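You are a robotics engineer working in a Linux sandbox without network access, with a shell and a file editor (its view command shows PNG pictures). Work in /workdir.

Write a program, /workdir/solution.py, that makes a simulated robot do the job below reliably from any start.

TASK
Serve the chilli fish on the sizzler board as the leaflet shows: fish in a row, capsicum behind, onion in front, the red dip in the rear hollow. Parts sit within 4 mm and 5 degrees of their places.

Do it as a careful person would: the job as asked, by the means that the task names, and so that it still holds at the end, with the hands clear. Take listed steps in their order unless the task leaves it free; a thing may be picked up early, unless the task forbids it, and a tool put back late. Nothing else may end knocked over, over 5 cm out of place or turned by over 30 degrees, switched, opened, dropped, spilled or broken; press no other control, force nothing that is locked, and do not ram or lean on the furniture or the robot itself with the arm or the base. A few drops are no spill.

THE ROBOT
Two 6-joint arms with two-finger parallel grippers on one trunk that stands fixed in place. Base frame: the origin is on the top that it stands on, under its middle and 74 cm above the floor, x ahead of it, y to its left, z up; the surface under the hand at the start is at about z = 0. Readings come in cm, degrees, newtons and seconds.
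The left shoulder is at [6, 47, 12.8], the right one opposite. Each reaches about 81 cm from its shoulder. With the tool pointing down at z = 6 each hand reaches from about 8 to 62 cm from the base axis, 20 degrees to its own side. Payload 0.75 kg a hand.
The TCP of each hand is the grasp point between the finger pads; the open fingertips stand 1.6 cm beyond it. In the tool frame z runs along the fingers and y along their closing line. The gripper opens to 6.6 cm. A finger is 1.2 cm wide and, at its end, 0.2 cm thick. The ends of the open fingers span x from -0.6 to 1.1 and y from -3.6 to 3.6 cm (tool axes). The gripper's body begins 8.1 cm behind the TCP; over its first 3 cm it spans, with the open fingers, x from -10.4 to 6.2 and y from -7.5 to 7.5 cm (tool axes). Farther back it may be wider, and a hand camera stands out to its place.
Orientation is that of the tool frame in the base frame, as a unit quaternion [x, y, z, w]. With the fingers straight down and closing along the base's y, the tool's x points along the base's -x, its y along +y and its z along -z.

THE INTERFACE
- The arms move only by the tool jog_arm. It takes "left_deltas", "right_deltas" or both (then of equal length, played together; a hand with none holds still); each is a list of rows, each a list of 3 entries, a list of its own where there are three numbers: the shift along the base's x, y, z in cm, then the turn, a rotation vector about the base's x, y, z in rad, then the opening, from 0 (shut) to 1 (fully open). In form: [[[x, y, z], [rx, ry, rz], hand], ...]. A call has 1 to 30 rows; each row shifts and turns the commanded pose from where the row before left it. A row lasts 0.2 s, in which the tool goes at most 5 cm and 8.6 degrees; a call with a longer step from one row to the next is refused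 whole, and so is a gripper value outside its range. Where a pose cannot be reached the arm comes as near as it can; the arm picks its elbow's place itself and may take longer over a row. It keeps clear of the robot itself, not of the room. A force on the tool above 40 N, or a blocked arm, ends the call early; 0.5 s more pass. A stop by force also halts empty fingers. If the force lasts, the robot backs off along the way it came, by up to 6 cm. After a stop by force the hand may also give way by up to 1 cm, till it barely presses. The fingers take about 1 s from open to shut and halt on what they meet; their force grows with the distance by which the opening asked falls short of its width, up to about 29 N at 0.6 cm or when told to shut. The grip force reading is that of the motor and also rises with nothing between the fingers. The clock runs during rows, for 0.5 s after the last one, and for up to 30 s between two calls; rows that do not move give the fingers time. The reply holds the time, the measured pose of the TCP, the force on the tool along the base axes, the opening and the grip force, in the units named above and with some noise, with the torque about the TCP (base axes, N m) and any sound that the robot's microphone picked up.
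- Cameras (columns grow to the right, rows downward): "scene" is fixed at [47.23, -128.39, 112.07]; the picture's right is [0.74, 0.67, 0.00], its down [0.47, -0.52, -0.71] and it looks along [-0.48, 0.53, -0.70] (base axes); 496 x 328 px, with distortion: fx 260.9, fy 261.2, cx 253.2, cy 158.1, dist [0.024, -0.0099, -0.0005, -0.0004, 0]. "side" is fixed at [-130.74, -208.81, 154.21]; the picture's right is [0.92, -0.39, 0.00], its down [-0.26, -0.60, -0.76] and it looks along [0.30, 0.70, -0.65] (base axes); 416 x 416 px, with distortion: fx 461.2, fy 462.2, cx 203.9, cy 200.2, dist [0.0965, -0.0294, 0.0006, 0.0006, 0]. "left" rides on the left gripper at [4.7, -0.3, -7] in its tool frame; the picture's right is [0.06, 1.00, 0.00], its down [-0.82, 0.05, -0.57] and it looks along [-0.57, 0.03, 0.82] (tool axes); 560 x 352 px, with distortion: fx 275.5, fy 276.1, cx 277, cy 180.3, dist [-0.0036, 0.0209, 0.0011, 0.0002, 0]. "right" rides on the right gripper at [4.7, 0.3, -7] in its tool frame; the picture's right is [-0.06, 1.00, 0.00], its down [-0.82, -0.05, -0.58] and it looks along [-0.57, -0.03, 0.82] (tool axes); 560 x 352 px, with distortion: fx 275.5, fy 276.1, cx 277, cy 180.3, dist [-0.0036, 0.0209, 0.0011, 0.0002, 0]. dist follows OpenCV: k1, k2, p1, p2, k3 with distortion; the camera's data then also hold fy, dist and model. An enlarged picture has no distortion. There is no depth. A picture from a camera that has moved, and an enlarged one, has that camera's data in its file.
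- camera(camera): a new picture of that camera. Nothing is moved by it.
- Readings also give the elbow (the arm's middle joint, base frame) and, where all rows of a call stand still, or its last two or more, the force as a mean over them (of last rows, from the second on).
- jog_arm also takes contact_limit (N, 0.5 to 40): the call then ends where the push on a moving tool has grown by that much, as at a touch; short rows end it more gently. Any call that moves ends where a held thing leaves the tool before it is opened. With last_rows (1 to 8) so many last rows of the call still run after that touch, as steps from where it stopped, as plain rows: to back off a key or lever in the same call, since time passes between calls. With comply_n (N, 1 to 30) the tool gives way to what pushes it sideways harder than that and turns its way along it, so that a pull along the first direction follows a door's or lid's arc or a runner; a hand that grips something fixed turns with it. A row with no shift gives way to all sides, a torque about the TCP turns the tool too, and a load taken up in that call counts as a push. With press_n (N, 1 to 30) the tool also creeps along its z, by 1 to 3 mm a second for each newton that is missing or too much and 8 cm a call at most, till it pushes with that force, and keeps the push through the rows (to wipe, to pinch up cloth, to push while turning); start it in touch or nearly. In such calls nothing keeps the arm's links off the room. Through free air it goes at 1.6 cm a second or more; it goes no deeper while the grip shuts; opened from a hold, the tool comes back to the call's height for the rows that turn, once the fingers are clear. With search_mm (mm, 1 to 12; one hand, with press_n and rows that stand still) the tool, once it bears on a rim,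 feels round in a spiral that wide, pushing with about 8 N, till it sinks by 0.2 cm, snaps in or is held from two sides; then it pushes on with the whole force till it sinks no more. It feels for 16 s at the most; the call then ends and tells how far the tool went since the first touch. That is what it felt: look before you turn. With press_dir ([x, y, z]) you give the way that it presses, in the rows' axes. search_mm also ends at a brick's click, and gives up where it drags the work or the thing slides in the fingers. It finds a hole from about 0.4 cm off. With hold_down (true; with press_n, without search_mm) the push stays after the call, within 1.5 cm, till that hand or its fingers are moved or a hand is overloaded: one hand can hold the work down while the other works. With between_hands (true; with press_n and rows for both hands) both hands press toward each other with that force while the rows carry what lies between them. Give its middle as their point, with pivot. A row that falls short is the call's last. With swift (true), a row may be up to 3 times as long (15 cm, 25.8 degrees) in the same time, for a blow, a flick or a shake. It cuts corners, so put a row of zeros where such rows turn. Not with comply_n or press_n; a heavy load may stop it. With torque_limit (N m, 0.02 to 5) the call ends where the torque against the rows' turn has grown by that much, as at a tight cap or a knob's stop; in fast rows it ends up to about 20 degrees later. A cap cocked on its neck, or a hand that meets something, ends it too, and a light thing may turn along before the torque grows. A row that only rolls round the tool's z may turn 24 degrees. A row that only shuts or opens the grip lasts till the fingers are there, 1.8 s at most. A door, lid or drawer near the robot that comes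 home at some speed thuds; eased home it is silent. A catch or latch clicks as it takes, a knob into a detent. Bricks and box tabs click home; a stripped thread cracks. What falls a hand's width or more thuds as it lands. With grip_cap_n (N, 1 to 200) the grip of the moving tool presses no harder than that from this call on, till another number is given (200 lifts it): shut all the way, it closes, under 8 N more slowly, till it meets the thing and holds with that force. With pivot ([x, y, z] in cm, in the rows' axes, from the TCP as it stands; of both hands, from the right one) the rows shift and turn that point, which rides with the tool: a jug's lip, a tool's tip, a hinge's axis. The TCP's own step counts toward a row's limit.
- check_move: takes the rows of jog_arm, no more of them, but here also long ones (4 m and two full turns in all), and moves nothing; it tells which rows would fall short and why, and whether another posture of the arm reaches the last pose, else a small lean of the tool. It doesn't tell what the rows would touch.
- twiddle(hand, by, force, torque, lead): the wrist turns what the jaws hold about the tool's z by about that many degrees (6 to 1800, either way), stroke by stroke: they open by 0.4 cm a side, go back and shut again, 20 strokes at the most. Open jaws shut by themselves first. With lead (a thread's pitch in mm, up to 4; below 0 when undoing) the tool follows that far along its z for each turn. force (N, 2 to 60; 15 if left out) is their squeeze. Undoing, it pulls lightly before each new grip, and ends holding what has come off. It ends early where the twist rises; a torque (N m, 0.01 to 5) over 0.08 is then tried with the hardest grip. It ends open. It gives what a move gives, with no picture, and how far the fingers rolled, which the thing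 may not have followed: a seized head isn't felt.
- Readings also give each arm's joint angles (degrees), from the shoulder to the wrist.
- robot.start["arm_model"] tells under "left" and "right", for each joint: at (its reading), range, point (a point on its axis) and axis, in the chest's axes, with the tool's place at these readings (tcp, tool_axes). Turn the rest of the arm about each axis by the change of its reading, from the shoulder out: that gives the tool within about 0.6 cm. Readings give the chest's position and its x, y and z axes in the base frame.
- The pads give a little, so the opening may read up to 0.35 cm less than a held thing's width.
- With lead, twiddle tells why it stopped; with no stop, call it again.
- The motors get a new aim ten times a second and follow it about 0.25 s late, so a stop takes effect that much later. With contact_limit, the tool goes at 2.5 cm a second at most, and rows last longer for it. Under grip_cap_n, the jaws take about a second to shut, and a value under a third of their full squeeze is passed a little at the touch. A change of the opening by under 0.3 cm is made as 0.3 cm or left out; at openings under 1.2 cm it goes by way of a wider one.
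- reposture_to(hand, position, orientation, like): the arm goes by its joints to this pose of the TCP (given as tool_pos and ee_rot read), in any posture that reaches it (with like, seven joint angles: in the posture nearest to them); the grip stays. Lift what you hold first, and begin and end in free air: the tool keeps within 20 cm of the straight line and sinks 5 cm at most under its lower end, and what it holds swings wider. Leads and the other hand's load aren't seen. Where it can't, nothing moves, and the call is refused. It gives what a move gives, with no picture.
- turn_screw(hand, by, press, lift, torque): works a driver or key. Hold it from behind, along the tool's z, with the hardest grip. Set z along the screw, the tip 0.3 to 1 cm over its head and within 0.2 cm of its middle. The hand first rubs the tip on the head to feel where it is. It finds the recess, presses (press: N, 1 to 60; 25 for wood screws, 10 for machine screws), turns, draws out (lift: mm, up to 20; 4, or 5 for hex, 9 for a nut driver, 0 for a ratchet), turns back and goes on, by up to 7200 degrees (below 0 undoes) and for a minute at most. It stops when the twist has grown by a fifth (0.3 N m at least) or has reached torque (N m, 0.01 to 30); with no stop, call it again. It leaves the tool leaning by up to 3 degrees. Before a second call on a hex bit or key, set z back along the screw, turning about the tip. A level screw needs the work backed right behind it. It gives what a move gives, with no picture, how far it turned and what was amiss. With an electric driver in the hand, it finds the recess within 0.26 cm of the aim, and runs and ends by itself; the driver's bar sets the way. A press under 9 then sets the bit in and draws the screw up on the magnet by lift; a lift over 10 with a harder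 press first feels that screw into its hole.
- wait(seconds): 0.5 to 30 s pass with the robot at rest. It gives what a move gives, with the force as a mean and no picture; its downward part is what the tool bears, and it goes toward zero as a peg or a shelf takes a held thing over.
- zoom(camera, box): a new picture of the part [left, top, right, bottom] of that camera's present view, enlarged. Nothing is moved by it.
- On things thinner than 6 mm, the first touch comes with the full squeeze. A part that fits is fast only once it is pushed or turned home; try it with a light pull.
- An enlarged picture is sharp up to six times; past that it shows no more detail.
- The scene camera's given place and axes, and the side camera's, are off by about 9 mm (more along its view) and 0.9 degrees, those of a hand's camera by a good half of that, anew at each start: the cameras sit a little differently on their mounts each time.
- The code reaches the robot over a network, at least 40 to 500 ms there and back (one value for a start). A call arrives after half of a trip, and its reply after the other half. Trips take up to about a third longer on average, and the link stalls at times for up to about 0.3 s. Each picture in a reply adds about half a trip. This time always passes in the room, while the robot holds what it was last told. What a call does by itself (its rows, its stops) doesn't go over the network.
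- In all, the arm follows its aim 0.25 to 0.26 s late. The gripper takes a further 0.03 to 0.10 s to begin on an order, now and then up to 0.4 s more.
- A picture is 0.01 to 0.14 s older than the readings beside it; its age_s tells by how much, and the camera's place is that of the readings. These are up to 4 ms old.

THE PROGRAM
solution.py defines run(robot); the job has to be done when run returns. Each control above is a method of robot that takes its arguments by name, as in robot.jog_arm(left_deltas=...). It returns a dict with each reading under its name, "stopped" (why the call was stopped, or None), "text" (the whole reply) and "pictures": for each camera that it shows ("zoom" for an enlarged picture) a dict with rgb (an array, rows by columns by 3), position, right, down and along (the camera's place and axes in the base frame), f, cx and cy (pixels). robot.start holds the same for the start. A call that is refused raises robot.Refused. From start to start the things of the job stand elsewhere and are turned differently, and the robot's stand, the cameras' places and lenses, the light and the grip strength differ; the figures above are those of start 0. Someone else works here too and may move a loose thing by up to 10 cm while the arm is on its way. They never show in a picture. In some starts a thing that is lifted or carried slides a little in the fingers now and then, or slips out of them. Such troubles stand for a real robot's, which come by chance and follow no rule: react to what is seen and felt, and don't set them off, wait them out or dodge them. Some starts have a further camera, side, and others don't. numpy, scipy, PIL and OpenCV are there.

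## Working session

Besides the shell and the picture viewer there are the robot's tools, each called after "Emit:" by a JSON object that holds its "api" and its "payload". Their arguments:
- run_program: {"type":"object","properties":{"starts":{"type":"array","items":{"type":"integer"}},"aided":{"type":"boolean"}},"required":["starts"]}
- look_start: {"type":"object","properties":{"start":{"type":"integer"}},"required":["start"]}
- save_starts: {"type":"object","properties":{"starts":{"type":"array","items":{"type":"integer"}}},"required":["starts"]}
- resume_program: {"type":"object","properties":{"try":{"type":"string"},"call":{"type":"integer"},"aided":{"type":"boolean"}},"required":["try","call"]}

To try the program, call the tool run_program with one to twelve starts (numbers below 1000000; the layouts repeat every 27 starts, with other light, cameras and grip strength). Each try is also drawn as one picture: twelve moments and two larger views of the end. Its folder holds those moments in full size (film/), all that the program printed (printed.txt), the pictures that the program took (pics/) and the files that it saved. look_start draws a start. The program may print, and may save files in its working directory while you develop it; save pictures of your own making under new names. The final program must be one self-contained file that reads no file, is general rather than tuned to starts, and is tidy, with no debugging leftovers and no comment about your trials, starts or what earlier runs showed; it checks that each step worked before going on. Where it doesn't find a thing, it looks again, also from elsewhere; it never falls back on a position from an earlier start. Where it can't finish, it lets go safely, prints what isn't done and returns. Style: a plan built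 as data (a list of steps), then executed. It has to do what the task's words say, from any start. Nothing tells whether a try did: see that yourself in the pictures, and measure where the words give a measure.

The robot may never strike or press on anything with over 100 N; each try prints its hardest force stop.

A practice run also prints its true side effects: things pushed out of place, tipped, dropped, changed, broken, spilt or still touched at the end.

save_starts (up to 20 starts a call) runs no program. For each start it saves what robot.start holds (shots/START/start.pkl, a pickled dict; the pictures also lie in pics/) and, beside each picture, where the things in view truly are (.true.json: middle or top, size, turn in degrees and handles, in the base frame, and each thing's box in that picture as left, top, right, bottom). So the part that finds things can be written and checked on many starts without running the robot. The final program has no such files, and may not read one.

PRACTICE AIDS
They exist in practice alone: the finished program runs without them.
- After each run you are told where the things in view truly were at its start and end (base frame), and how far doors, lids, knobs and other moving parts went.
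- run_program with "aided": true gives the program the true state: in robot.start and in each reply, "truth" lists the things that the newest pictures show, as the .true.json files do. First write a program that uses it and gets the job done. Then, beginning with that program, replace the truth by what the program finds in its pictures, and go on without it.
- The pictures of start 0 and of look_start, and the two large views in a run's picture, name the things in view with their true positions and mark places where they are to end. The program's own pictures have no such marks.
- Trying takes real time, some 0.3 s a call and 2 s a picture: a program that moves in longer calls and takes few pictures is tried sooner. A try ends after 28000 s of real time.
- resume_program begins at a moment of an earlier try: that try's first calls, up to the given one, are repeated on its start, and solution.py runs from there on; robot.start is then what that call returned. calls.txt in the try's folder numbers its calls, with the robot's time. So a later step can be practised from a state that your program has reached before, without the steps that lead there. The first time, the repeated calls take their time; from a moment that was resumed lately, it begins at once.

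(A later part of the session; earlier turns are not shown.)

```bash
cd /workdir; cat src/55_kinds.py src/60_scene.py src/65_route.py
```

```text
# ------------------------------------------------------------------ kinds of things and how to take them

TIP = np.array([0.3, 0.0, 1.6])

# How far a finger opens beyond a thing, how far it then keeps from others (below 0: it may ease them aside),
# and what that costs in a plan.
Room = collections.namedtuple("Room", "opening keep cost")
ROOMS = [Room(0.7, 0.35, 0.0), Room(0.45, 0.2, 0.6), Room(0.27, 0.1, 2.0), Room(0.2, 0.0, 7.0), Room(0.2, -0.3, 10.0)]

# Kinds whose colour is also found on another.
LOOKALIKES = [("spoon", "dish"), ("lime", "dish"), ("lime", "capsicum")]

Grip = collections.namedtuple("Grip", "tool pinch width cost")
Blot = collections.namedtuple("Blot", "colour length width z x")


def hand_cloud(gap, shut):
    """Points on the lower faces of the hand, and where its fingertips pass as they close from gap to shut."""
    finger = [block(np.linspace(-0.3, 0.95, 4), (shut / 2, (shut + gap) / 4 + 0.1), [TIP[2]])]
    for rise in (0, 0.3, 0.6, 1.0, 1.5, 2.0, 2.7, 3.5, 5.0):
        xs = np.linspace(-0.3 - 0.37 * rise, 0.95 + 0.2 * rise, 4)
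        finger += [block(xs, [gap / 2 + 0.2 + 0.43 * rise], [TIP[2] - rise]), block(xs[::3], [gap / 2], [TIP[2] - rise])]
    finger = np.vstack(finger)
    body = block(np.linspace(-10.4, 6.2, 6), np.linspace(-7.5, 7.5, 6), [-8.1])
    return np.vstack([finger, finger * [1, -1, 1], body, block((3, 6.5), (-2.5, 0, 2.5), [-6])])


def pinches(point, yaw, width, tips, cost=0.0, roll=0.0, leans=range(-30, 31, 10)):
    """Grips that close on a point of a thing, along its y turned by yaw and roll, from both sides and leaning.

    tips gives, for some heights of the fingertips over the thing's foot, what they cost in a plan.
    """
    grips = []
    for tip, extra in tips.items():
        pinch = np.r_[point[:2], max(point[2], tip + 0.25)]
        line = flat(*pinch, yaw) @ pose(rotation=turn([np.radians(roll), 0, 0]))
        for lean in leans:
            sine, cosine = np.sin(np.radians(lean)), np.cos(np.radians(lean))
            aside = 0.5 * sine
            depth = (pinch[2] - tip - abs(0.6 * sine) + aside * sine) / cosine
            pad = TIP + [aside, 0, -depth]
            price = cost + extra + lean ** 2 / (200 if lean > 0 else 150 if roll else 400)
            grips += [Grip(line @ tool_pose((0, 0, 0), side, lean) @ pose(-pad), pinch, width, price) for side in (0, 180)]
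    return grips


def layers(points, heights):
    """The outlines of a rounded body, each with the height that it reaches."""
    hulls = [cv2.convexHull(np.float32(points[points[:, 2] >= low, :2]))[:, 0] for low in (0, *heights[:-1])]
    return [at_height(hull, high) for hull, high in zip(hulls, heights)]


class Kind:
    """What is known of a kind of thing.

    shape is its outline, afar another that a survey may show better, and blot the patch of colour that it is
    found by. levels are its tops and hollows, later ones drawn over earlier ones. bears tells whether others
    stand on it, and turns in how many ways it looks the same. A kind that may tumble has a body, which is its
    shape from all sides, and lies, the turns from which the search for its pose begins. A kind that is seated
    in a hollow may brush the hollow's edge with the fingers, is rubbed to and fro till it sinks in, and is
    let go from a small drop. sway is by how many degrees it may sag in the fingers.
    """

    def __init__(self, name, count, shape, blot, levels, grips=(), force=5, bears=False, turns=1, body=None, lies=(),
                 afar=None, brush=0.0, rubs=(), drop=0.0, sway=0):
        self.name, self.count, self.shape, self.blot, self.levels = name, count, shape, blot, levels
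        self.grips, self.force, self.bears, self.turns, self.afar = grips, force, bears, turns, afar
        self.body, self.lies, self.brush, self.rubs, self.drop, self.sway = body, lies, brush, rubs, drop, sway
        self.cloud = np.vstack([*levels, *(level * [0.85, 0.85, 0] for level in levels)])
        self.middle = np.array([blot.x, 0, blot.z])
        self.hands = [np.array([place(grip.tool, hand_cloud(opening(grip, room), grip.width)) for grip in grips])
                      for room in ROOMS]

    def may_lie_on(self, other):
        if other.name == self.name or (self.name, other.name) in LOOKALIKES:
            return False
        return other.bears or bool(self.lies and other.lies is PIECE_LIES)


class Tumbled(Kind):
    """A thing that has come to lie at a pose in its level frame. It is taken where its kind's first grip pinches it."""

    def __init__(self, kind, lie):
        grip = kind.grips[0]
        self.lie, self.points = lie, place(lie, kind.cloud if kind.turns > 1 else kind.body.points)
        pinch, top, leans = place(lie, grip.pinch), self.points[:, 2].max(), range(-45, 40, 10)
        tips = {max(pinch[2] - 0.7, 0.3): 0, max(pinch[2] - 0.3, 0.5): 0.8}
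        ends = pinches(pinch, 90, grip.width - 0.1, tips, 30 * max(abs(lie[2, 0]) - 0.25, 0), leans=leans)
        sides = pinches(self.points.mean(0), 0, np.ptp(self.points[:, 1]), tips, 3.0)
        super().__init__(kind.name, 0, Posed(kind.body, lie), kind.blot._replace(z=place(lie, kind.middle)[2]),
                         layers(self.points, (top - 0.6, top - 0.3, top)), ends + sides, kind.force)

    def righted(self, most):
        """Its pose over a floor when it is rolled toward upright, by so many degrees at the most."""
        roll = np.clip(np.arctan2(self.lie[1, 2], self.lie[2, 2]), *np.radians([-most, most]))
        frame = pose(rotation=turn([roll, 0, 0])) @ pose(-self.middle)
        return moved(frame, (0.1 - place(frame, self.points)[:, 2].min()) * UP)


def opening(grip, room):
    return min(grip.width + 2 * room.opening, FULL_GAP)


def lies(sides, tilts):
    """Turns by some rolls and pitches, each way round."""
    return [flat(yaw=side) @ pose(rotation=turn(np.radians([*tilt, 0]))) for side in sides for tilt in tilts]


LEVEL_LIES = [flat(), flat(z=1.6)]
PIECE_LIES = lies((0, 180), [(roll, 0) for roll in range(0, 360, 45)] + [(0, 35), (0, -35)])


def chunk(name, colour, fringe):
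    skin = Skin(chunk_arch(), colour, fringe)
    corners = pinches((0, 1.0, 0.8), 90, 3.8, {0.25: 0, 0.45: 1.0}, 1.2)
    flanks = pinches((0, 0.35, 0.8), 90, 3.65, {0.25: 0}, 0.2, leans=(-10, 0, 10))
    across = pinches((0, 0, 1.4), 0, 2.45, {0.5: 0, 0.85: 0.3, 1.1: 0.8, 1.35: 2.5})
    return Kind(name, 2, skin, Blot("is " + name, 3.3, 2.2, 1.2, 0), layers(skin.points, (1.1, 1.4, 1.7)),
                flanks + corners + across, body=chunk_body("is " + name), lies=PIECE_LIES)


def fish():
    skin, tips = Fish(), {0.4: 0, 0.65: 0.3, 1.0: 0.8, 1.45: 4.0}
    lengthwise = [pinches((0, y, 1.3), 90, 4.55, tips, cost) for y, cost in ((0.35, 0), (0, 0.6), (0.7, 0.7))]
    across = [pinches((x, 0.08, 1.3), 0, 3.3, tips, cost) for x, cost in ((0, 0.2), (-0.6, 0.8), (0.6, 0.8))]
    return Kind("fish", 5, skin, Blot("is fish", 4.2, 3.0, 1.2, 0), layers(skin.points, (1.6, 1.9, 2.2, 2.45)),
                sum(lengthwise + across, []), body=skin, lies=PIECE_LIES)


def lime():
    rim = Patch(circle(1.985), 2.15, "pith", 0.25)
    return Kind("lime", 1, rim, Blot("is lime", 3.9, 3.9, 2.0, 0), [at_height(circle(2.03), 2.2)],
                pinches((0, 0, 1.9), 0, 4.05, {1.1: 0, 1.5: 1.0}), turns=24, body=rim,
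                lies=LEVEL_LIES + lies((0, 90, 180, 270), [(28, 0)]), afar=Patch(circle(1.625), 2.15, "flesh", 0.25))


def spoon():
    handle = [pinches((x, 0, 0.9), 0, 1.4, {0.4: 0, 0.75: 1.0, 1.1: 2.5}, cost) for x, cost in ((2.3, 0), (3.8, 1.0))]
    neck = pinches((-0.7, 0, 0.7), 0, 0.75, {0.45: 0}, 5.0)
    levels = [at_height(rounded_box(6, 0.75, 0.3) + [-2, 0], 1.2), at_height(circle(1.0) * [2.7, 1.9] + [-6.7, 0], 1.2),
              at_height(rounded_box(8.7, 1.35, 0.2) + [5.03, 0], 1.42)]
    return Kind("spoon", 1, Spoon(), Blot("is handle", 8.6, 1.6, 1.0, 5.03), levels, sum(handle, neck),
                force=15, sway=10)


def dip(name, shape):
    return Kind(name + " dip", 1, shape, Blot("is " + name, 4.8, 4.8, 2.7, 0), [at_height(circle(2.8), 3.4)],
                pinches((0, 0, 3.3), 0, 5.6, {2.2: 0}), force=10, turns=24, body=shape, lies=LEVEL_LIES)


# The hollows of the board, as x, y, z and yaw in its frame.
DISH_SEAT = (-4.5, 2.6, 1.4, 0)
SPOON_SEAT = (-4.8, -7.8, 1.4, 0)
HOLLOWS = {"chilli dip": (13.8, 6.8, 1.4, 0), "soy dip": (13.8, -0.2, 1.4, 0), "lime": (13.8, -7.0, 1.4, 0)}

KINDS = {kind.name: kind for kind in [
    Kind("board", 1, BOARD_SHAPE, Blot("is wood", 36.6, 22, 2.0, 0),
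         [at_height(rounded_box(36.6, 22, 1.3), 2.0), place(flat(*DISH_SEAT), at_height(rounded_box(22.8, 13.9, 1.5), 0)),
          place(flat(*SPOON_SEAT), at_height(rounded_box(20, 4.4, 1), 0)),
          *(place(flat(*seat), at_height(circle(radius), 0)) for seat, radius in zip(HOLLOWS.values(), (2.3, 2.3, 1.8)))],
         bears=True, turns=2),
    Kind("tray", 2, Patch(rounded_box(24, 30, 1.6), 1.3, "pale"), Blot("is tray", 24, 30, 1.0, 0),
         [at_height(rounded_box(24, 30, 1.6), 1.3), at_height(rounded_box(23.3, 29.3, 1.3), 0.4)], bears=True, turns=2),
    Kind("dish", 1, Leaf(LEAF_EDGE, 0.45, "leaf"), Blot("is leaf", 18.8, 10.2, 0.45, 0),
         [at_height(rounded_box(26.6, 4.4, 0.5), 2.0), at_height(rounded_box(23.4, 14.5, 2), 2.0),
          at_height(rounded_box(21.7, 12.8, 1.4), 0.45)],
         [grip for wall in (1, -1) for roll, cost in ((18, 0), (10, 3), (2, 7))
          for grip in pinches((0, 6.75 * wall, 1.3), 0, 0.7, {0.55: 0}, cost, -roll * wall, range(-35, 36, 5))],
         force=200, bears=True, brush=0.45, rubs=[(0, 0), (0, -0.45), (0, 0.4)], drop=0.25, sway=27),
    dip("chilli", Dip(2.62, "bright red", -0.45)),
    dip("soy", Dip(2.79, "dark", 0.2)),
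    chunk("capsicum", "green", -0.5),
    chunk("onion", "purple", -0.3),
    fish(),
    lime(),
    spoon(),
]}


# ------------------------------------------------------------------ the table and what is on it

class Thing:
    def __init__(self, kind, frame):
        self.kind, self.frame = kind, frame

    def upright(self):
        return not isinstance(self.kind, Tumbled)

    def cloud(self):
        return place(self.frame, self.kind.cloud)

    def levels(self):
        return [place(self.frame, level) for level in self.kind.levels]

    def outside(self, spot):
        """How far a spot lies outside of the thing, seen from above; below 0 within it."""
        hull = cv2.convexHull(np.float32(self.cloud()[:, :2]))
        return -cv2.pointPolygonTest(hull, (float(spot[0]), float(spot[1])), True)


class Relief:
    """A map of heights, from the levels of some bodies."""
    cell, corner, size = 0.1, np.array([0.0, -80.0]), (800, 1600)

    def __init__(self, bodies):
        self.maps = {0: np.zeros(self.size, np.float32)}
        for levels in bodies:
            layer = np.zeros(self.size, np.float32)
            for level in levels:
                corners = np.int32((level[:, :2] - self.corner) / self.cell * 16)[:, ::-1]
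                cv2.fillConvexPoly(layer, np.ascontiguousarray(corners), float(level[:, 2].max()), shift=4)
            np.maximum(self.maps[0], layer, out=self.maps[0])

    def top(self, points, keep=0):
        """The greatest height within keep cm of points; the least if keep is below 0."""
        if keep not in self.maps:
            spread = cv2.dilate if keep > 0 else cv2.erode
            self.maps[keep] = spread(self.maps[0], disc(2 * round(abs(keep) / self.cell) + 1))
        cells = np.clip(np.rint((points[..., :2] - self.corner) / self.cell), 0, np.array(self.size) - 1).astype(int)
        return self.maps[keep][cells[..., 0], cells[..., 1]]


def cloth_levels(views):
    """The outline of the napkin, as something to keep the fingers off."""
    overhead = Overhead(views, "is cloth", 0.5)
    labels, count = ndimage.label(ndimage.binary_opening(closed(np.float32(overhead.value)) > 0.5, iterations=5))
    sizes = np.bincount(labels.ravel())[1:]
    if count == 0 or sizes.max() * overhead.cell ** 2 < 80:
        return []
    return [at_height(cv2.convexHull(np.float32(overhead.grid[labels == sizes.argmax() + 1][:, :2]))[:, 0], 0.9)]


class Scene:
    """The things on the table as last seen, all standing level at the height of what is under them.

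    With tumbled, a patch of the right colour counts as a thing even if the upright outline does not fit it.
    """

    def __init__(self, views, before=None, tumbled=False):
        self.things, self.fixtures = [], before.fixtures if before else []
        for kind in KINDS.values():
            self.find(kind, views, before.all(kind.name) if before else [])
            if self.all("board") and not self.fixtures:
                shoulders = [at_height(circle(13) + view.arm.shoulder[:2], 1.1) for view in (views[0], views[-1])]
                self.fixtures = [shoulders, self.leaflet_levels(), cloth_levels(views)]
        for kind in KINDS.values():
            if tumbled and kind.lies and kind.name in self.missing():
                self.add(kind, [(score, patch) for patch, score in self.patches(kind, views, 0.12)])

    def all(self, name):
        return [thing for thing in self.things if thing.kind.name == name]

    def one(self, name):
        if not self.all(name):
            raise Trouble("the %s is not to be seen" % name)
        return self.all(name)[0]

    def missing(self):
        return [name for name, kind in KINDS.items() if len(self.all(name)) < kind.count]

    def leaflet_levels(self):
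        """The leaflet leans back behind the board: steps that keep the hands out of that space."""
        x, y = self.one("board").frame[:2, 3]
        return [at_height(rounded_box(40, 44, 1) + [x + 36 + 0.72 * z, y], z + 1) for z in range(26)]

    def relief(self, without=None):
        return Relief(self.fixtures + [thing.levels() for thing in self.things if thing is not without])

    def bearers(self, kind):
        """The things that one of a kind may stand on."""
        return [thing for thing in self.things if thing.kind.bears and thing.kind is not kind and kind.grips]

    def bearer_of(self, thing):
        """What a thing stands on, or else the bearer nearest to it."""
        spot = place(thing.frame, thing.kind.middle)
        return min(self.bearers(thing.kind), key=lambda bearer: (max(bearer.outside(spot), 0), -bearer.frame[2, 3]))

    def standing(self, kind, frame):
        """A pose set level on what lies under it."""
        spread = block((-0.25, 0, 0.25), (-0.25, 0, 0.25), [0]) * [kind.blot.length, kind.blot.width, 0]
        foot = place(frame, kind.middle + spread)
        result = levelled(frame, kind.middle)
        result[2, 3] = np.median(Relief([thing.levels() for thing in self.bearers(kind)]).top(foot))
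        return result

    def in_front(self, thing):
        """The clouds of the things that may hide some of a thing."""
        return [other.cloud() for other in self.things
                if other is not thing and other.kind.grips and not (other.kind.bears and thing.kind.grips)]

    def patches(self, kind, views, least, besides=None):
        """The free patches that have a kind's colour and size, each with its score of at least so much."""
        blot, found = kind.blot, []
        floor = Relief([thing.levels() for thing in self.bearers(kind)]).top(Overhead.grid)
        overhead = Overhead(views, blot.colour, ndimage.median_filter(floor, 7) + blot.z)
        if kind.grips:
            green = kind.name in ("dish", "lime", "capsicum")
            overhead.value[Relief(self.fixtures).top(overhead.grid, 0.8) > (0 if green else 1)] = 0
            sweeps = [[0] if kind.turns > 2 else range(0, 180, 5 if blot.length > 6 else 20)]
        else:
            sweeps = [range(-135, -45, 3), range(-45, 45, 3)]
        for yaws in sweeps:
            found += [(frame, score) for frame, score in overhead.find(blot.length, blot.width, yaws, kind.count + 8)
                      if score > least and not self.taken(kind, frame, besides)][:kind.count + 1]
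        return found

    def find(self, kind, views, earlier):
        """Adds the things of a kind that the views show: where they last were, or else where their colour is."""
        fits = [self.refine(kind, thing.frame, views) for thing in earlier]
        candidates = [(found.share ** 2, found.frame) for found in fits if found.share > 0.5]
        note("keep", kind.name, np.array([found.share for found in fits]))  #DBG
        if sum(found.share > 0.7 for found in fits) < kind.count:
            for patch, score in self.patches(kind, views, 0.3):
                found = self.settle(kind, patch, views)
                note("find", kind.name, "%.2f" % score, patch[:2, 3], "%.2f" % found.share)  #DBG
                if found.share > 0.45:
                    candidates.append((score * found.share, found.frame))
        self.add(kind, candidates)

    def add(self, kind, candidates):
        """Adds the things of a kind that are still missing, at the free poses with the best scores."""
        for _, frame in sorted(candidates, key=lambda candidate: -candidate[0]):
            if kind.name in self.missing() and not self.taken(kind, frame @ flat(kind.blot.x)):
                self.things.append(Thing(kind, self.standing(kind, frame)))

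    def taken(self, kind, patch, besides=None):
        """Whether a patch of colour belongs to a fixture or to a thing already found."""
        spot = patch[:3, 3]
        if self.fixtures and Relief(self.fixtures).top(spot) > 1:
            return True
        rivals = [thing for thing in self.things if thing is not besides and not kind.may_lie_on(thing.kind)]
        return any(thing.outside(spot) < 0.3 for thing in rivals)

    def refine(self, kind, frame, views):
        """Fits a kind's outline near a pose, in the views that show that place best."""
        chosen = nearest(views, place(frame, kind.middle), 3 if kind.grips else 10)
        sigma, others, fits = (1, 1, 0.1, 0.005, 0.005, 0.3), self.in_front(Thing(kind, frame)), []
        for shape in filter(None, (kind.afar, kind.shape)):
            rough = fit(shape, chosen, self.standing(kind, frame), sigma, 1.0, others, kind.middle)
            fits.append(fit(shape, chosen, self.standing(kind, rough.frame), sigma, 0.5, others, kind.middle))
        return best(fits, 0.8)

    def settle(self, kind, patch, views):
        """Fits a kind's outline, either way round, to a patch of its colour."""
        fits = [self.refine(kind, patch @ flat(yaw=side) @ flat(-kind.blot.x), views)
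                for side in ((0, 180) if kind.turns == 1 else (0,))]
        if kind.name == "spoon":
            return max(fits, key=lambda found: edge_strength(
                BOWL_SHAPE, nearest(views, place(found.frame, BOWL_SHAPE.points.mean(0))), found.frame))
        return max(fits, key=lambda found: found.share)

    def examine(self, thing, views):
        """Finds, from some close views, how a thing lies that may have tumbled."""
        kind, fits = thing.kind, []
        patches = [patch for patch, _ in self.patches(kind, views, 0.12, thing) if apart(patch, thing.frame) < 4]
        if not patches:
            raise Trouble("the %s is not where it was" % kind.name)
        others = [other.cloud() for other in self.things if other.kind.turns > 2 and other is not thing]
        for lie in kind.lies:
            frame = self.standing(kind, patches[0]) @ pose(kind.middle) @ lie @ pose(-kind.middle)
            for reach in (1.0, 0.5):
                found = fit(kind.body, views, frame, (0.8, 0.8, 0.6, 0.3, 0.3, 0.3), reach, others, kind.middle)
                frame = found.frame
            fits.append(found)
        found = max(fits, key=lambda found: found.share + 0.03 * (tilt_of(found.frame) < 12))
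        note("   examine", kind.name, "best %.2f tilt %d" % (found.share, tilt_of(found.frame)), "upright %.2f" % max([0] + [f.share for f in fits if tilt_of(f.frame) < 12]), found.frame[:3, 3], truly(views[-1], thing, found.frame))  #DBG
        if found.share < 0.5:
            raise Trouble("it cannot be made out how the %s lies" % kind.name)
        axis = found.frame[:3, 0] if kind.turns == 1 else np.cross(UP, found.frame[:3, 2])
        level = flat(*place(found.frame, kind.middle), np.degrees(np.arctan2(axis[1], axis[0])))
        thing.frame = self.standing(kind, level)
        lie = inverse(thing.frame) @ found.frame
        if tilt_of(lie) > 12 or lie[2, 3] > 0.7:
            thing.kind = Tumbled(kind, lie)

    def align(self, view, bearer, spot):
        """Corrects the arm's drift so that, round a spot, a bearer shows where it is known to stand. Gives the doubt."""
        pivot = place(inverse(bearer.frame), spot)
        sigma, others = (0.3, 0.3, 0.15, 0.01, 0.01, 0.01), self.in_front(bearer)
        reaches = (0.8, 0.3, 1.5) if bearer.kind.name == "board" else (0.8, 0.3)
        found = best((fit(bearer.kind.shape, [view], bearer.frame, sigma, reach, others, pivot) for reach in reaches), 0.7)
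        note("   align", bearer.kind.name, "%.2f %d %.2f" % found[1:], offset(bearer.frame @ pose(pivot), found.frame @ pose(pivot)) * [1, 1, 1, 57, 57, 57])  #DBG
        if bearer.kind.name == "tray":
            if found.count < 40 or np.linalg.norm(place(found.frame, pivot) - spot) > 0.6:
                return np.inf
        elif found.share < 0.4 and found.count > 30:
            raise Trouble("the %s is not where it was" % bearer.kind.name)
        if found.share < 0.55:
            return np.inf
        view.arm.drift = bearer.frame @ inverse(found.frame) @ view.arm.drift
        view.update()
        return found.doubt

    def sight(self, thing, view, enough=-1, reach=0.7):
        """Fits a standing thing in a view where it was last seen; if not enough of it fits, a little to any side."""
        kind, others = thing.kind, self.in_front(thing)
        sigma = (0.6, 0.6, 0.12, 0.01, 0.01, 0.2 if kind.turns == 1 else 0.001)
        shifts = at_height(np.r_[[[0, 0]], circle(0.9, 6)[:6]], 0)
        return best((fit(kind.shape, [view], moved(thing.frame, shift), sigma, reach, others, kind.middle)
                     for shift in shifts), enough)


def nearest(views, spot, count=3):
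    """The views that show a spot from nearest and most steeply."""
    def merit(view):
        ring = spot + at_height(circle(2.5, 8), 0)
        return view.sees(ring).mean() ** 2 * unit(view.eye - spot)[2] ** 3 / np.linalg.norm(view.eye - spot)
    return sorted(views, key=merit)[-count:]


# ------------------------------------------------------------------ choosing grips and ways

# A place for a thing: its pose on the bearer that it is measured against, and what using it costs in a plan.
Station = collections.namedtuple("Station", "bearer frame cost")
Leg = collections.namedtuple("Leg", "arm grip start end cost")

LEG_COST = 5.0
BOARD_RESTS = [(9.2, -7.7), (9.6, 8.2)]
TRAY_RESTS = [(x, y) for x in (-7.5, 0, 7.5) for y in (-10, -3.5, 3.5, 10)]


def rests(scene, thing, relief):
    """Free, level places on the board and the trays where a thing can wait for another grip."""
    spots = [(bearer, spot) for bearer in scene.all("board") for spot in BOARD_RESTS]
    spots += [(bearer, spot) for bearer in scene.all("tray") for spot in TRAY_RESTS]
    inside = np.vstack([thing.kind.cloud * share for share in (1.1, 0.7, 0.4)])
    floors, stations = Relief([bearer.levels() for bearer in scene.bearers(thing.kind)]), []
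    for bearer, spot in spots:
        for yaw in range(0, 360, 30):
            frame = bearer.frame @ flat(*spot, 0, yaw)
            frame[2, 3] = floors.top(frame[:3, 3])
            footprint = place(frame, inside)
            even = relief.top(footprint, 0.35).max() - floors.top(place(frame, inside * 0.6)).min() < 0.05
            if even and frame[2, 3] in (np.float32(0.4), 2.0):
                stations.append(Station(bearer, frame, 0.0))
    return stations


def room_costs(kind, frames, grips, relief):
    """For grips on a thing at some poses, the index of the most room that the hand finds; len(ROOMS) for none."""
    rooms = np.full(len(grips), len(ROOMS))
    for index in reversed(range(len(ROOMS))):
        chosen = np.flatnonzero(rooms == index + 1)
        points = kind.hands[index][grips[chosen]] @ frames[chosen, :3, :3].transpose(0, 2, 1) + frames[chosen, None, :3, 3]
        clear = (points[..., 2] + kind.brush > relief.top(points, ROOMS[index].keep) + 0.12).all(1)
        rooms[chosen[clear]] = index
    return rooms


def room_for(kind, frame, grip, relief):
    index = room_costs(kind, frame[None], np.array([[other is grip for other in kind.grips].index(True)]), relief)[0]
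    return ROOMS[index] if index < len(ROOMS) else None


def shunned(tools, mishaps, spread=1):
    """A cost on tool poses near those at which something went wrong."""
    cost = np.zeros(tools.shape[:-2])
    for mishap in mishaps:
        distance = np.linalg.norm(tools[..., :3, 3] - mishap[:3, 3], axis=-1)
        twist = np.linalg.norm(tools[..., :3, :3] - mishap[:3, :3], axis=(-2, -1))
        cost += 2.5 * np.exp(-((distance / 0.7) ** 2 + (twist / 0.4) ** 2) / spread ** 2)
    return cost


def first_leg(scene, arms, thing, goal, mishaps):
    """The first pick and put of the cheapest route that takes a thing to a station, by way of rests if need be.

    Without a goal the route ends at any rest. A tumbled thing is rolled over at one, best on a free part of a tray.
    """
    kind, relief = thing.kind, scene.relief(thing)
    turns = [flat(yaw=yaw) for yaw in np.arange(kind.turns) * 360 / kind.turns]
    between = rests(scene, thing, relief)
    if isinstance(kind, Tumbled):
        rolls = [(kind.righted(80), 0.0), (kind.righted(66), 1.5)]
        ends = [Station(rest.bearer, rest.frame @ roll, cost + 6 * (relief.top(rest.frame[:3, 3], 4.0) > 0.5))
                for roll, cost in rolls for rest in between]
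    else:
        ends = [goal._replace(frame=goal.frame @ spin) for spin in turns] if goal else between
    stations = [Station(None, thing.frame @ spin, np.inf) for spin in turns] + ends + between
    starts, goals = slice(0, len(turns)), slice(len(turns), len(turns) + len(ends))
    frames = np.array([station.frame for station in stations])
    tools = frames[:, None] @ np.array([grip.tool for grip in kind.grips])
    costs = np.array([2 * np.maximum(arm.strain(tools), arm.strain(moved(tools, 5 * UP))) for arm in arms])
    where, which = np.nonzero(np.isfinite(costs).any(0))
    rooms = np.concatenate([room_costs(kind, frames[where[first:first + 500]], which[first:first + 500], relief)
                            for first in range(0, len(where) + 1, 500)])
    costs[:, where, which] += np.array([room.cost for room in ROOMS] + [np.inf])[rooms]
    costs += shunned(tools, mishaps) + [grip.cost / 2 + LEG_COST / 2 for grip in kind.grips]
    extra = np.array([station.cost for station in stations])
    to_go = np.full(len(stations), np.inf)
    for _ in range(4):
        to_go[goals] = 0
        onward = costs + (to_go + extra)[:, None]
        to_go = (costs + onward.min(1, keepdims=True)).min((0, 2))
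    total = costs[:, starts] + onward.min(1, keepdims=True)
    arm, start, grip = np.unravel_index(total.argmin(), total.shape)
    return Leg(arms[arm], kind.grips[grip], frames[start], stations[onward[arm, :, grip].argmin()], total.min())
```

```bash
cd /workdir; sed -n 1,290p src/70_work.py
```

```text
# ------------------------------------------------------------------ the work

# Places for the hands, as x, y to the hand's own side, yaw toward that side, and lean.
PARK = (26, 40, 0, 0)
SURVEYS = [[(43, 14, 0, 0), (28, 6, 0, -18), (25, 26, 0, -18), (37, 34, 0, -18), (43, 54, 0, -18), (28, 54, 0, -18)],
           [(32, 58, 0, -12), (34, 46, 70, -6), (34, 42, -70, -6), (32, 24, -90, -6), (30, 8, -90, -6), (30, 6, 0, -6)]]
# Where the hands look at the board from, as x, y to the hand's own side and z, to calibrate the joints.
BOARD_LOOKS = [(-4, 36, 14), (2, 28, 24), (10, 24, 16), (0, 10, 14), (-14, 6, 13), (-12, 18, 25), (-18, 24, 13)]
# A step is given up after so many moves; each trouble counts as three.
PATIENCE = 30


def close(first, second):
    """Whether two poses are only a small correction apart."""
    return apart(first, second) < 1.5 and twist(first, second) < 20


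def slide_of(tool):
    """The way up that runs along the fingers' faces."""
    return unit(UP - tool[2, 1] * tool[:3, 1])


class Load:
    """A thing in hand. Its hold is its pose in the tool frame, and its origin where it was taken from."""

    def __init__(self, arm, thing, grip, shape):
        self.arm, self.thing, self.grip, self.shape, self.origin = arm, thing, grip, shape, thing.frame
        self.hold = self.first_hold = inverse(arm.pose) @ thing.frame

    def cloud(self):
        return place(self.hold, self.thing.kind.cloud)

    def swung(self, frame, angle):
        """A pose turned about the pinch, the way that the thing's weight pulls."""
        pinch = self.grip.pinch
        sag = unit(np.cross(place(frame, self.thing.kind.cloud.mean(0)) - place(frame, pinch), -UP))
        return shifted(frame @ pose(pinch), np.r_[0, 0, 0, sag * np.radians(angle)]) @ pose(-pinch)

    def space(self):
        """The points in the tool frame that the thing fills, as it lies now and as it would if it sagged."""
        sagged = self.first_hold @ self.swung(np.eye(4), self.thing.kind.sway)
        return np.vstack([self.cloud(), place(sagged, self.thing.kind.cloud)])

    def guesses(self, tool):
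        """Poses that the thing may have now: as it was taken, as last seen, slid down, or swung about the pinch."""
        frame = tool @ self.hold
        swung = [self.swung(frame, angle) for angle in (7, 14, -7, 21, -14, 28, -21, 35)]
        guesses = [tool @ self.first_hold, frame, moved(frame, -0.6 * slide_of(tool)), *swung]
        return guesses[1:] if self.thing.kind.bears else guesses

    def measure(self, view):
        """Takes up how the thing lies between the fingers."""
        kind = self.thing.kind
        if self.arm.gap < max(self.grip.width - 1.2, 0.15):
            raise Trouble("the %s has left the fingers" % kind.name)
        sigma = ((0.1, 0.1, 0.1, 0.08, 0.08, 0.03) if kind.bears else
                 (0.2, 0.2, 0.2, 0.04, 0.04, 0.04 if kind.turns == 1 else 0.001))
        found = best((fit(self.shape, [view], guess, sigma, 0.7, (), self.grip.pinch)
                      for guess in self.guesses(view.tool)), 0.92 if kind.bears else 0.75)
        note("   feel", "%.2f %d %.2f" % found[1:], offset(view.tool @ self.first_hold @ pose(self.grip.pinch), found.frame @ pose(self.grip.pinch)) * [1, 1, 1, 57, 57, 57], "tilt %.1f gap %.2f" % (tilt_of(found.frame), self.arm.gap), truly(view, self.thing, found.frame))  #DBG
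        if found.share > 0.4:
            self.hold = inverse(view.tool) @ found.frame
        elif len(self.shape.outline(view, found.frame)[0]) > 14:
            raise Trouble("the %s does not lie in the fingers as it should" % kind.name)
        self.thing.frame = view.tool @ self.hold

    def held(self):
        return self.arm.gap > 0.2 and "left the tool" not in (self.arm.reply["stopped"] or "")

    def setting(self, frame):
        """The tool pose that sets the thing down at a pose, and how much higher it first touches."""
        kind, held = self.thing.kind, self.grip.tool @ self.hold
        level = levelled(held, self.grip.pinch)
        if kind.turns > 1:
            return frame @ pose(-level[:3, 3]) @ self.grip.tool, 0.0
        tool = frame @ inverse(level) @ self.grip.tool
        return tool, place(frame, kind.cloud)[:, 2].min() - place(tool, self.cloud())[:, 2].min()


class Waiter:
    """Serves things with both arms, one arm at a time."""

    def __init__(self, robot, plan):
        self.arms = [Arm(robot, side) for side in ("left", "right")]
        self.plan, self.scene, self.load = plan, None, None
        self.served = {}                        # the steps that are done, each with its thing
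        self.passed = set()                     # the steps that have been done at some time
        self.spent = collections.Counter()      # the moves and troubles of each step
        self.aim = np.eye(4)                    # the tool pose last tried
        self.mishaps = []                       # the tool poses at which something went wrong
        self.troubles = {}                      # what last went wrong in each step

    # Looking round.

    def stand(self, arm, x, y, yaw, lean):
        arm.drift = np.eye(4)
        goal = tool_pose((x, arm.sign * y, 23), arm.sign * yaw, lean)
        if self.scene is None:
            arm.glide(goal, 3.0)
        else:
            self.travel(arm, goal)

    def park(self, arm):
        if apart(arm.pose, flat(PARK[0], arm.sign * PARK[1])) > 3:
            self.stand(arm, *PARK)

    def sweep(self, places):
        views = []
        for arm in self.arms:
            self.take_over(arm)
            for spot in places:
                self.stand(arm, *spot)
                arm.open()
                views.append(arm.look())
        return views

    def calibrate(self):
        """Finds how the cameras sit and how far the joints' readings are off. Gives the views taken."""
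        for arm in self.arms:
            arm.bias = np.zeros(6)
        views = self.sweep(SURVEYS[0])
        for arm in self.arms:
            share = calibrate_mount(arm, [view for view in views if view.arm is arm])
            note("mount", arm.side, "%.2f" % share)  #DBG
            if share < 0.6:
                raise Trouble("the %s camera does not show the fingers as it should" % arm.side)
        for view in views:
            view.update()
        board, score = Overhead(views, "is wood", 2.0).find(36.6, 22, range(-180, 0, 3), 1)[0]
        if score < 0.3:
            raise Trouble("the board is not to be seen")
        for arm in self.arms[::-1]:
            self.take_over(arm)
            for x, y, z in BOARD_LOOKS:
                spot, target = place(flat(*board[:3, 3]), [(x, arm.sign * y, z), (0, arm.sign * 4, 2)])
                toward = target - spot
                lean = np.clip(np.degrees(np.arctan2(np.hypot(*toward[:2]) + 4, 7 - toward[2])) - 28, -12, 15)
                goal = arm.drawn_in(tool_pose(spot, np.degrees(np.arctan2(toward[1], toward[0])), lean))
                if arm.strain(moved(goal, -0.5 * UP)) <= 1 or arm.strain(goal) <= 1:
                    arm.glide(goal, 3.0)
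                    views.append(arm.look())
        board, shares = calibrate_joints(views, board)
        note("board", board[:2, 3], yaw_of(board), np.array(shares), *(np.degrees(arm.bias) for arm in self.arms))  #DBG
        if np.percentile(shares, 35) < 0.55:
            raise Trouble("the views of the board do not agree")
        return views

    def survey(self):
        """Takes in the whole scene anew; looks again from elsewhere if something is missing."""
        views = self.sweep(SURVEYS[0]) if self.scene else self.calibrate()
        before, self.scene = self.scene, Scene(views, self.scene)
        if self.scene.missing():
            self.scene = Scene(views + self.sweep(SURVEYS[1]), before, tumbled=True)
        note("SURVEY, missing", self.scene.missing())  #DBG
        self.served = {step: thing for step in self.served if self.scene.all(step.on)
                       for thing in self.scene.all(step.what) if self.error(step, thing.frame) < 1.6 * step.lenience}

    def align(self, view, bearer, spot):
        """Aligns a view with a bearer round a spot; a served dish helps with the board. Gives the doubt."""
        for dish in self.scene.all("dish"):
            if bearer.kind.name == "board" and dish in self.served.values():
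                self.scene.align(view, dish, spot)
        return self.scene.align(view, bearer, spot)

    def anchor(self, view, thing, seen, height):
        """Corrects the arm's drift so that a thing is seen where it is known to be, and measures those round it."""
        spot = place(thing.frame, thing.kind.middle)
        view.arm.drift = moved(view.arm.drift, (spot - place(seen, thing.kind.middle)) * [1, 1, height])
        view.update()
        for other in self.scene.things:
            if other not in (thing, *self.served.values()) and not other.kind.bears and other.outside(spot) < 6:
                near = self.scene.sight(other, view, reach=0.4)
                if near.share > 0.6:
                    other.frame = self.scene.standing(other.kind, near.frame)

    def measure(self, view, thing):
        """Finds where a thing stands. The doubt of the fit that it gives includes that about the thing's bearer."""
        bearer = self.scene.bearer_of(thing)
        doubt = self.align(view, bearer, place(thing.frame, thing.kind.middle))
        found = self.scene.sight(thing, view, 0.68)
        note("   measure", thing.kind.name, "%.2f %d %.2f" % found[1:], found.frame[:3, 3], "%.1f" % yaw_of(found.frame), truly(view, thing, found.frame))  #DBG
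        on_tray = bearer.kind.name == "tray"
        if found.share > 0.55:
            thing.frame = self.scene.standing(thing.kind, found.frame)
            self.anchor(view, thing, found.frame, on_tray or np.isinf(doubt))
        return found._replace(doubt=0.0 if on_tray else min(max(found.doubt, doubt), 1.0))

    def home(self, arm, thing, enough):
        """Finds where the hand is against a thing that it is about to take. Gives the view."""
        kind, view, bearer = thing.kind, arm.look(), self.scene.bearer_of(thing)
        spot = place(thing.frame, kind.middle)
        aligned = bearer.kind.name != "tray" and self.align(view, bearer, spot) < np.inf
        found = self.scene.sight(thing, view, enough)
        note("   home", kind.name, "%.2f %d %.2f" % found[1:], found.frame[:3, 3], "%.1f" % yaw_of(found.frame), truly(view, thing, found.frame))  #DBG
        if found.share > 0.45:
            if twist(found.frame, thing.frame) > 3:
                thing.frame = flat(*spot, yaw_of(found.frame)) @ pose(-kind.middle)
            self.anchor(view, thing, found.frame, not aligned)
        elif found.count >= 22:
            raise Trouble("the %s is not where it was" % kind.name)
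        return view

    def viewpoint(self, thing, tried):
        """An arm and a tool pose for a steep view of a thing, unlike those tried."""
        length, width, _ = np.ptp(thing.kind.cloud, axis=0)
        spot = place(thing.frame, thing.kind.cloud.mean(0) * [1, 1, 0] + UP)
        back, choices = (12 + 0.6 * length) * np.array([-0.3, 0, 0.95]), []
        for arm in self.arms:
            for yaw in range(0, 360, 15):
                for lean in (-16, -8, 0, 10, 20, 30):
                    tool = tool_pose(spot, yaw, lean) @ pose(-arm.mount[:3, 3] - back)
                    way = np.linalg.norm(offset(arm.pose, tool) * [1, 1, 1, 10, 10, 10])
                    endwise = (length - width) / 4 * abs(np.cos(np.radians(yaw - yaw_of(thing.frame))))
                    cost = 2 * arm.strain(tool) + abs(lean + 14) / 15 + way / 25 + endwise
                    choices.append((cost + shunned(tool, self.mishaps + tried, 4), arm, tool))
        cost, arm, tool = min(choices, key=lambda choice: choice[0])
        if np.isinf(cost):
            raise Trouble("the %s is out of reach" % thing.kind.name)
        return arm, tool

    def inspect(self, thing, marginal=lambda frame: False):
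        """Brings a hand's camera over a thing and measures it. Gives the last view.

        While that leaves doubt, or marginal holds for the pose found, it looks from elsewhere too.
        """
        tried, frames, weights, upright = [], [], [], not thing.kind.lies
        while len(tried) < 3:
            arm, self.aim = self.viewpoint(thing, tried)
            tried.append(self.aim)
            view = self.look_from(arm, self.aim)
            found = self.measure(view, thing)
            upright = upright or found.share > (0.78 if thing.kind.turns == 1 else 0.86)
            if not upright and (found.share < 0.55 or len(tried) == 2):
                beside = [self.look_from(arm, self.aim @ pose((0, y, 0))) for y in (3.8, -3.8)]
                self.scene.examine(thing, [view, *beside])
                if not thing.upright():
                    return view
                frames, weights, upright = [], [], True
            elif found.share > 0.55:
                frames.append(thing.frame)
                weights.append(min(found.share / 0.7, 1) ** 8 / (found.doubt ** 2 + 0.05 ** 2))
                steps = [offset(thing.frame, frame) for frame in frames]
                thing.frame = shifted(thing.frame, np.average(steps, 0, weights))
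                if upright and sum(weights) > 95 and found.share > 0.66 and not marginal(thing.frame):
                    break
        if not frames:
            raise Trouble("the %s is not where it was" % thing.kind.name)
        return view

    # Moving.

    def take_over(self, arm):
        for other in self.arms:
            if other is not arm:
                self.park(other)

    def travel(self, arm, goal, step=2.5):
        """Takes the hand and what it holds to a pose, or as near above it as keeps them clear of everything."""
        points, margin = hand_cloud(arm.gap, arm.gap), 1.5
        if self.load:
            points, margin = np.vstack([points, self.load.space()]), 1.0
        relief = self.scene.relief(self.load and self.load.thing)
        tools = arm.way(goal, step)
        lifts = []
        for tool in tools:
            spots = place(arm.drawn_in(moved(tool, 3 * UP)), points) - 3 * UP
            lifts.append(max((relief.top(spots, 1.2) + margin - spots[:, 2]).max(), 0))
        lifts = ndimage.maximum_filter1d(lifts, 3)
        if lifts[0] > 0.3:
            arm.glide(moved(tools[0], lifts[0] * UP), 1.5)
        if apart(arm.pose, goal) > 9:
            arm.drift = np.eye(4)
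        tools = [arm.drawn_in(moved(tool, lift * UP)) for tool, lift in zip(tools, lifts)]
        arm.follow(tools[1:])
        if arm.miss(tools[-1]) > 0.8:
            arm.go(tools[-1], within=0.8)

    def look_from(self, arm, tool):
        self.take_over(arm)
        self.travel(arm, tool)
        arm.open()
        return arm.look()

    def grasp(self, arm, thing, grip):
        """Closes the fingers on a thing. Gives it as a load."""
        kind = thing.kind
        self.aim = thing.frame @ grip.tool
        self.take_over(arm)
        self.travel(arm, self.aim @ pose((0, 0, -6)))
        self.home(arm, thing, 0.68)
```

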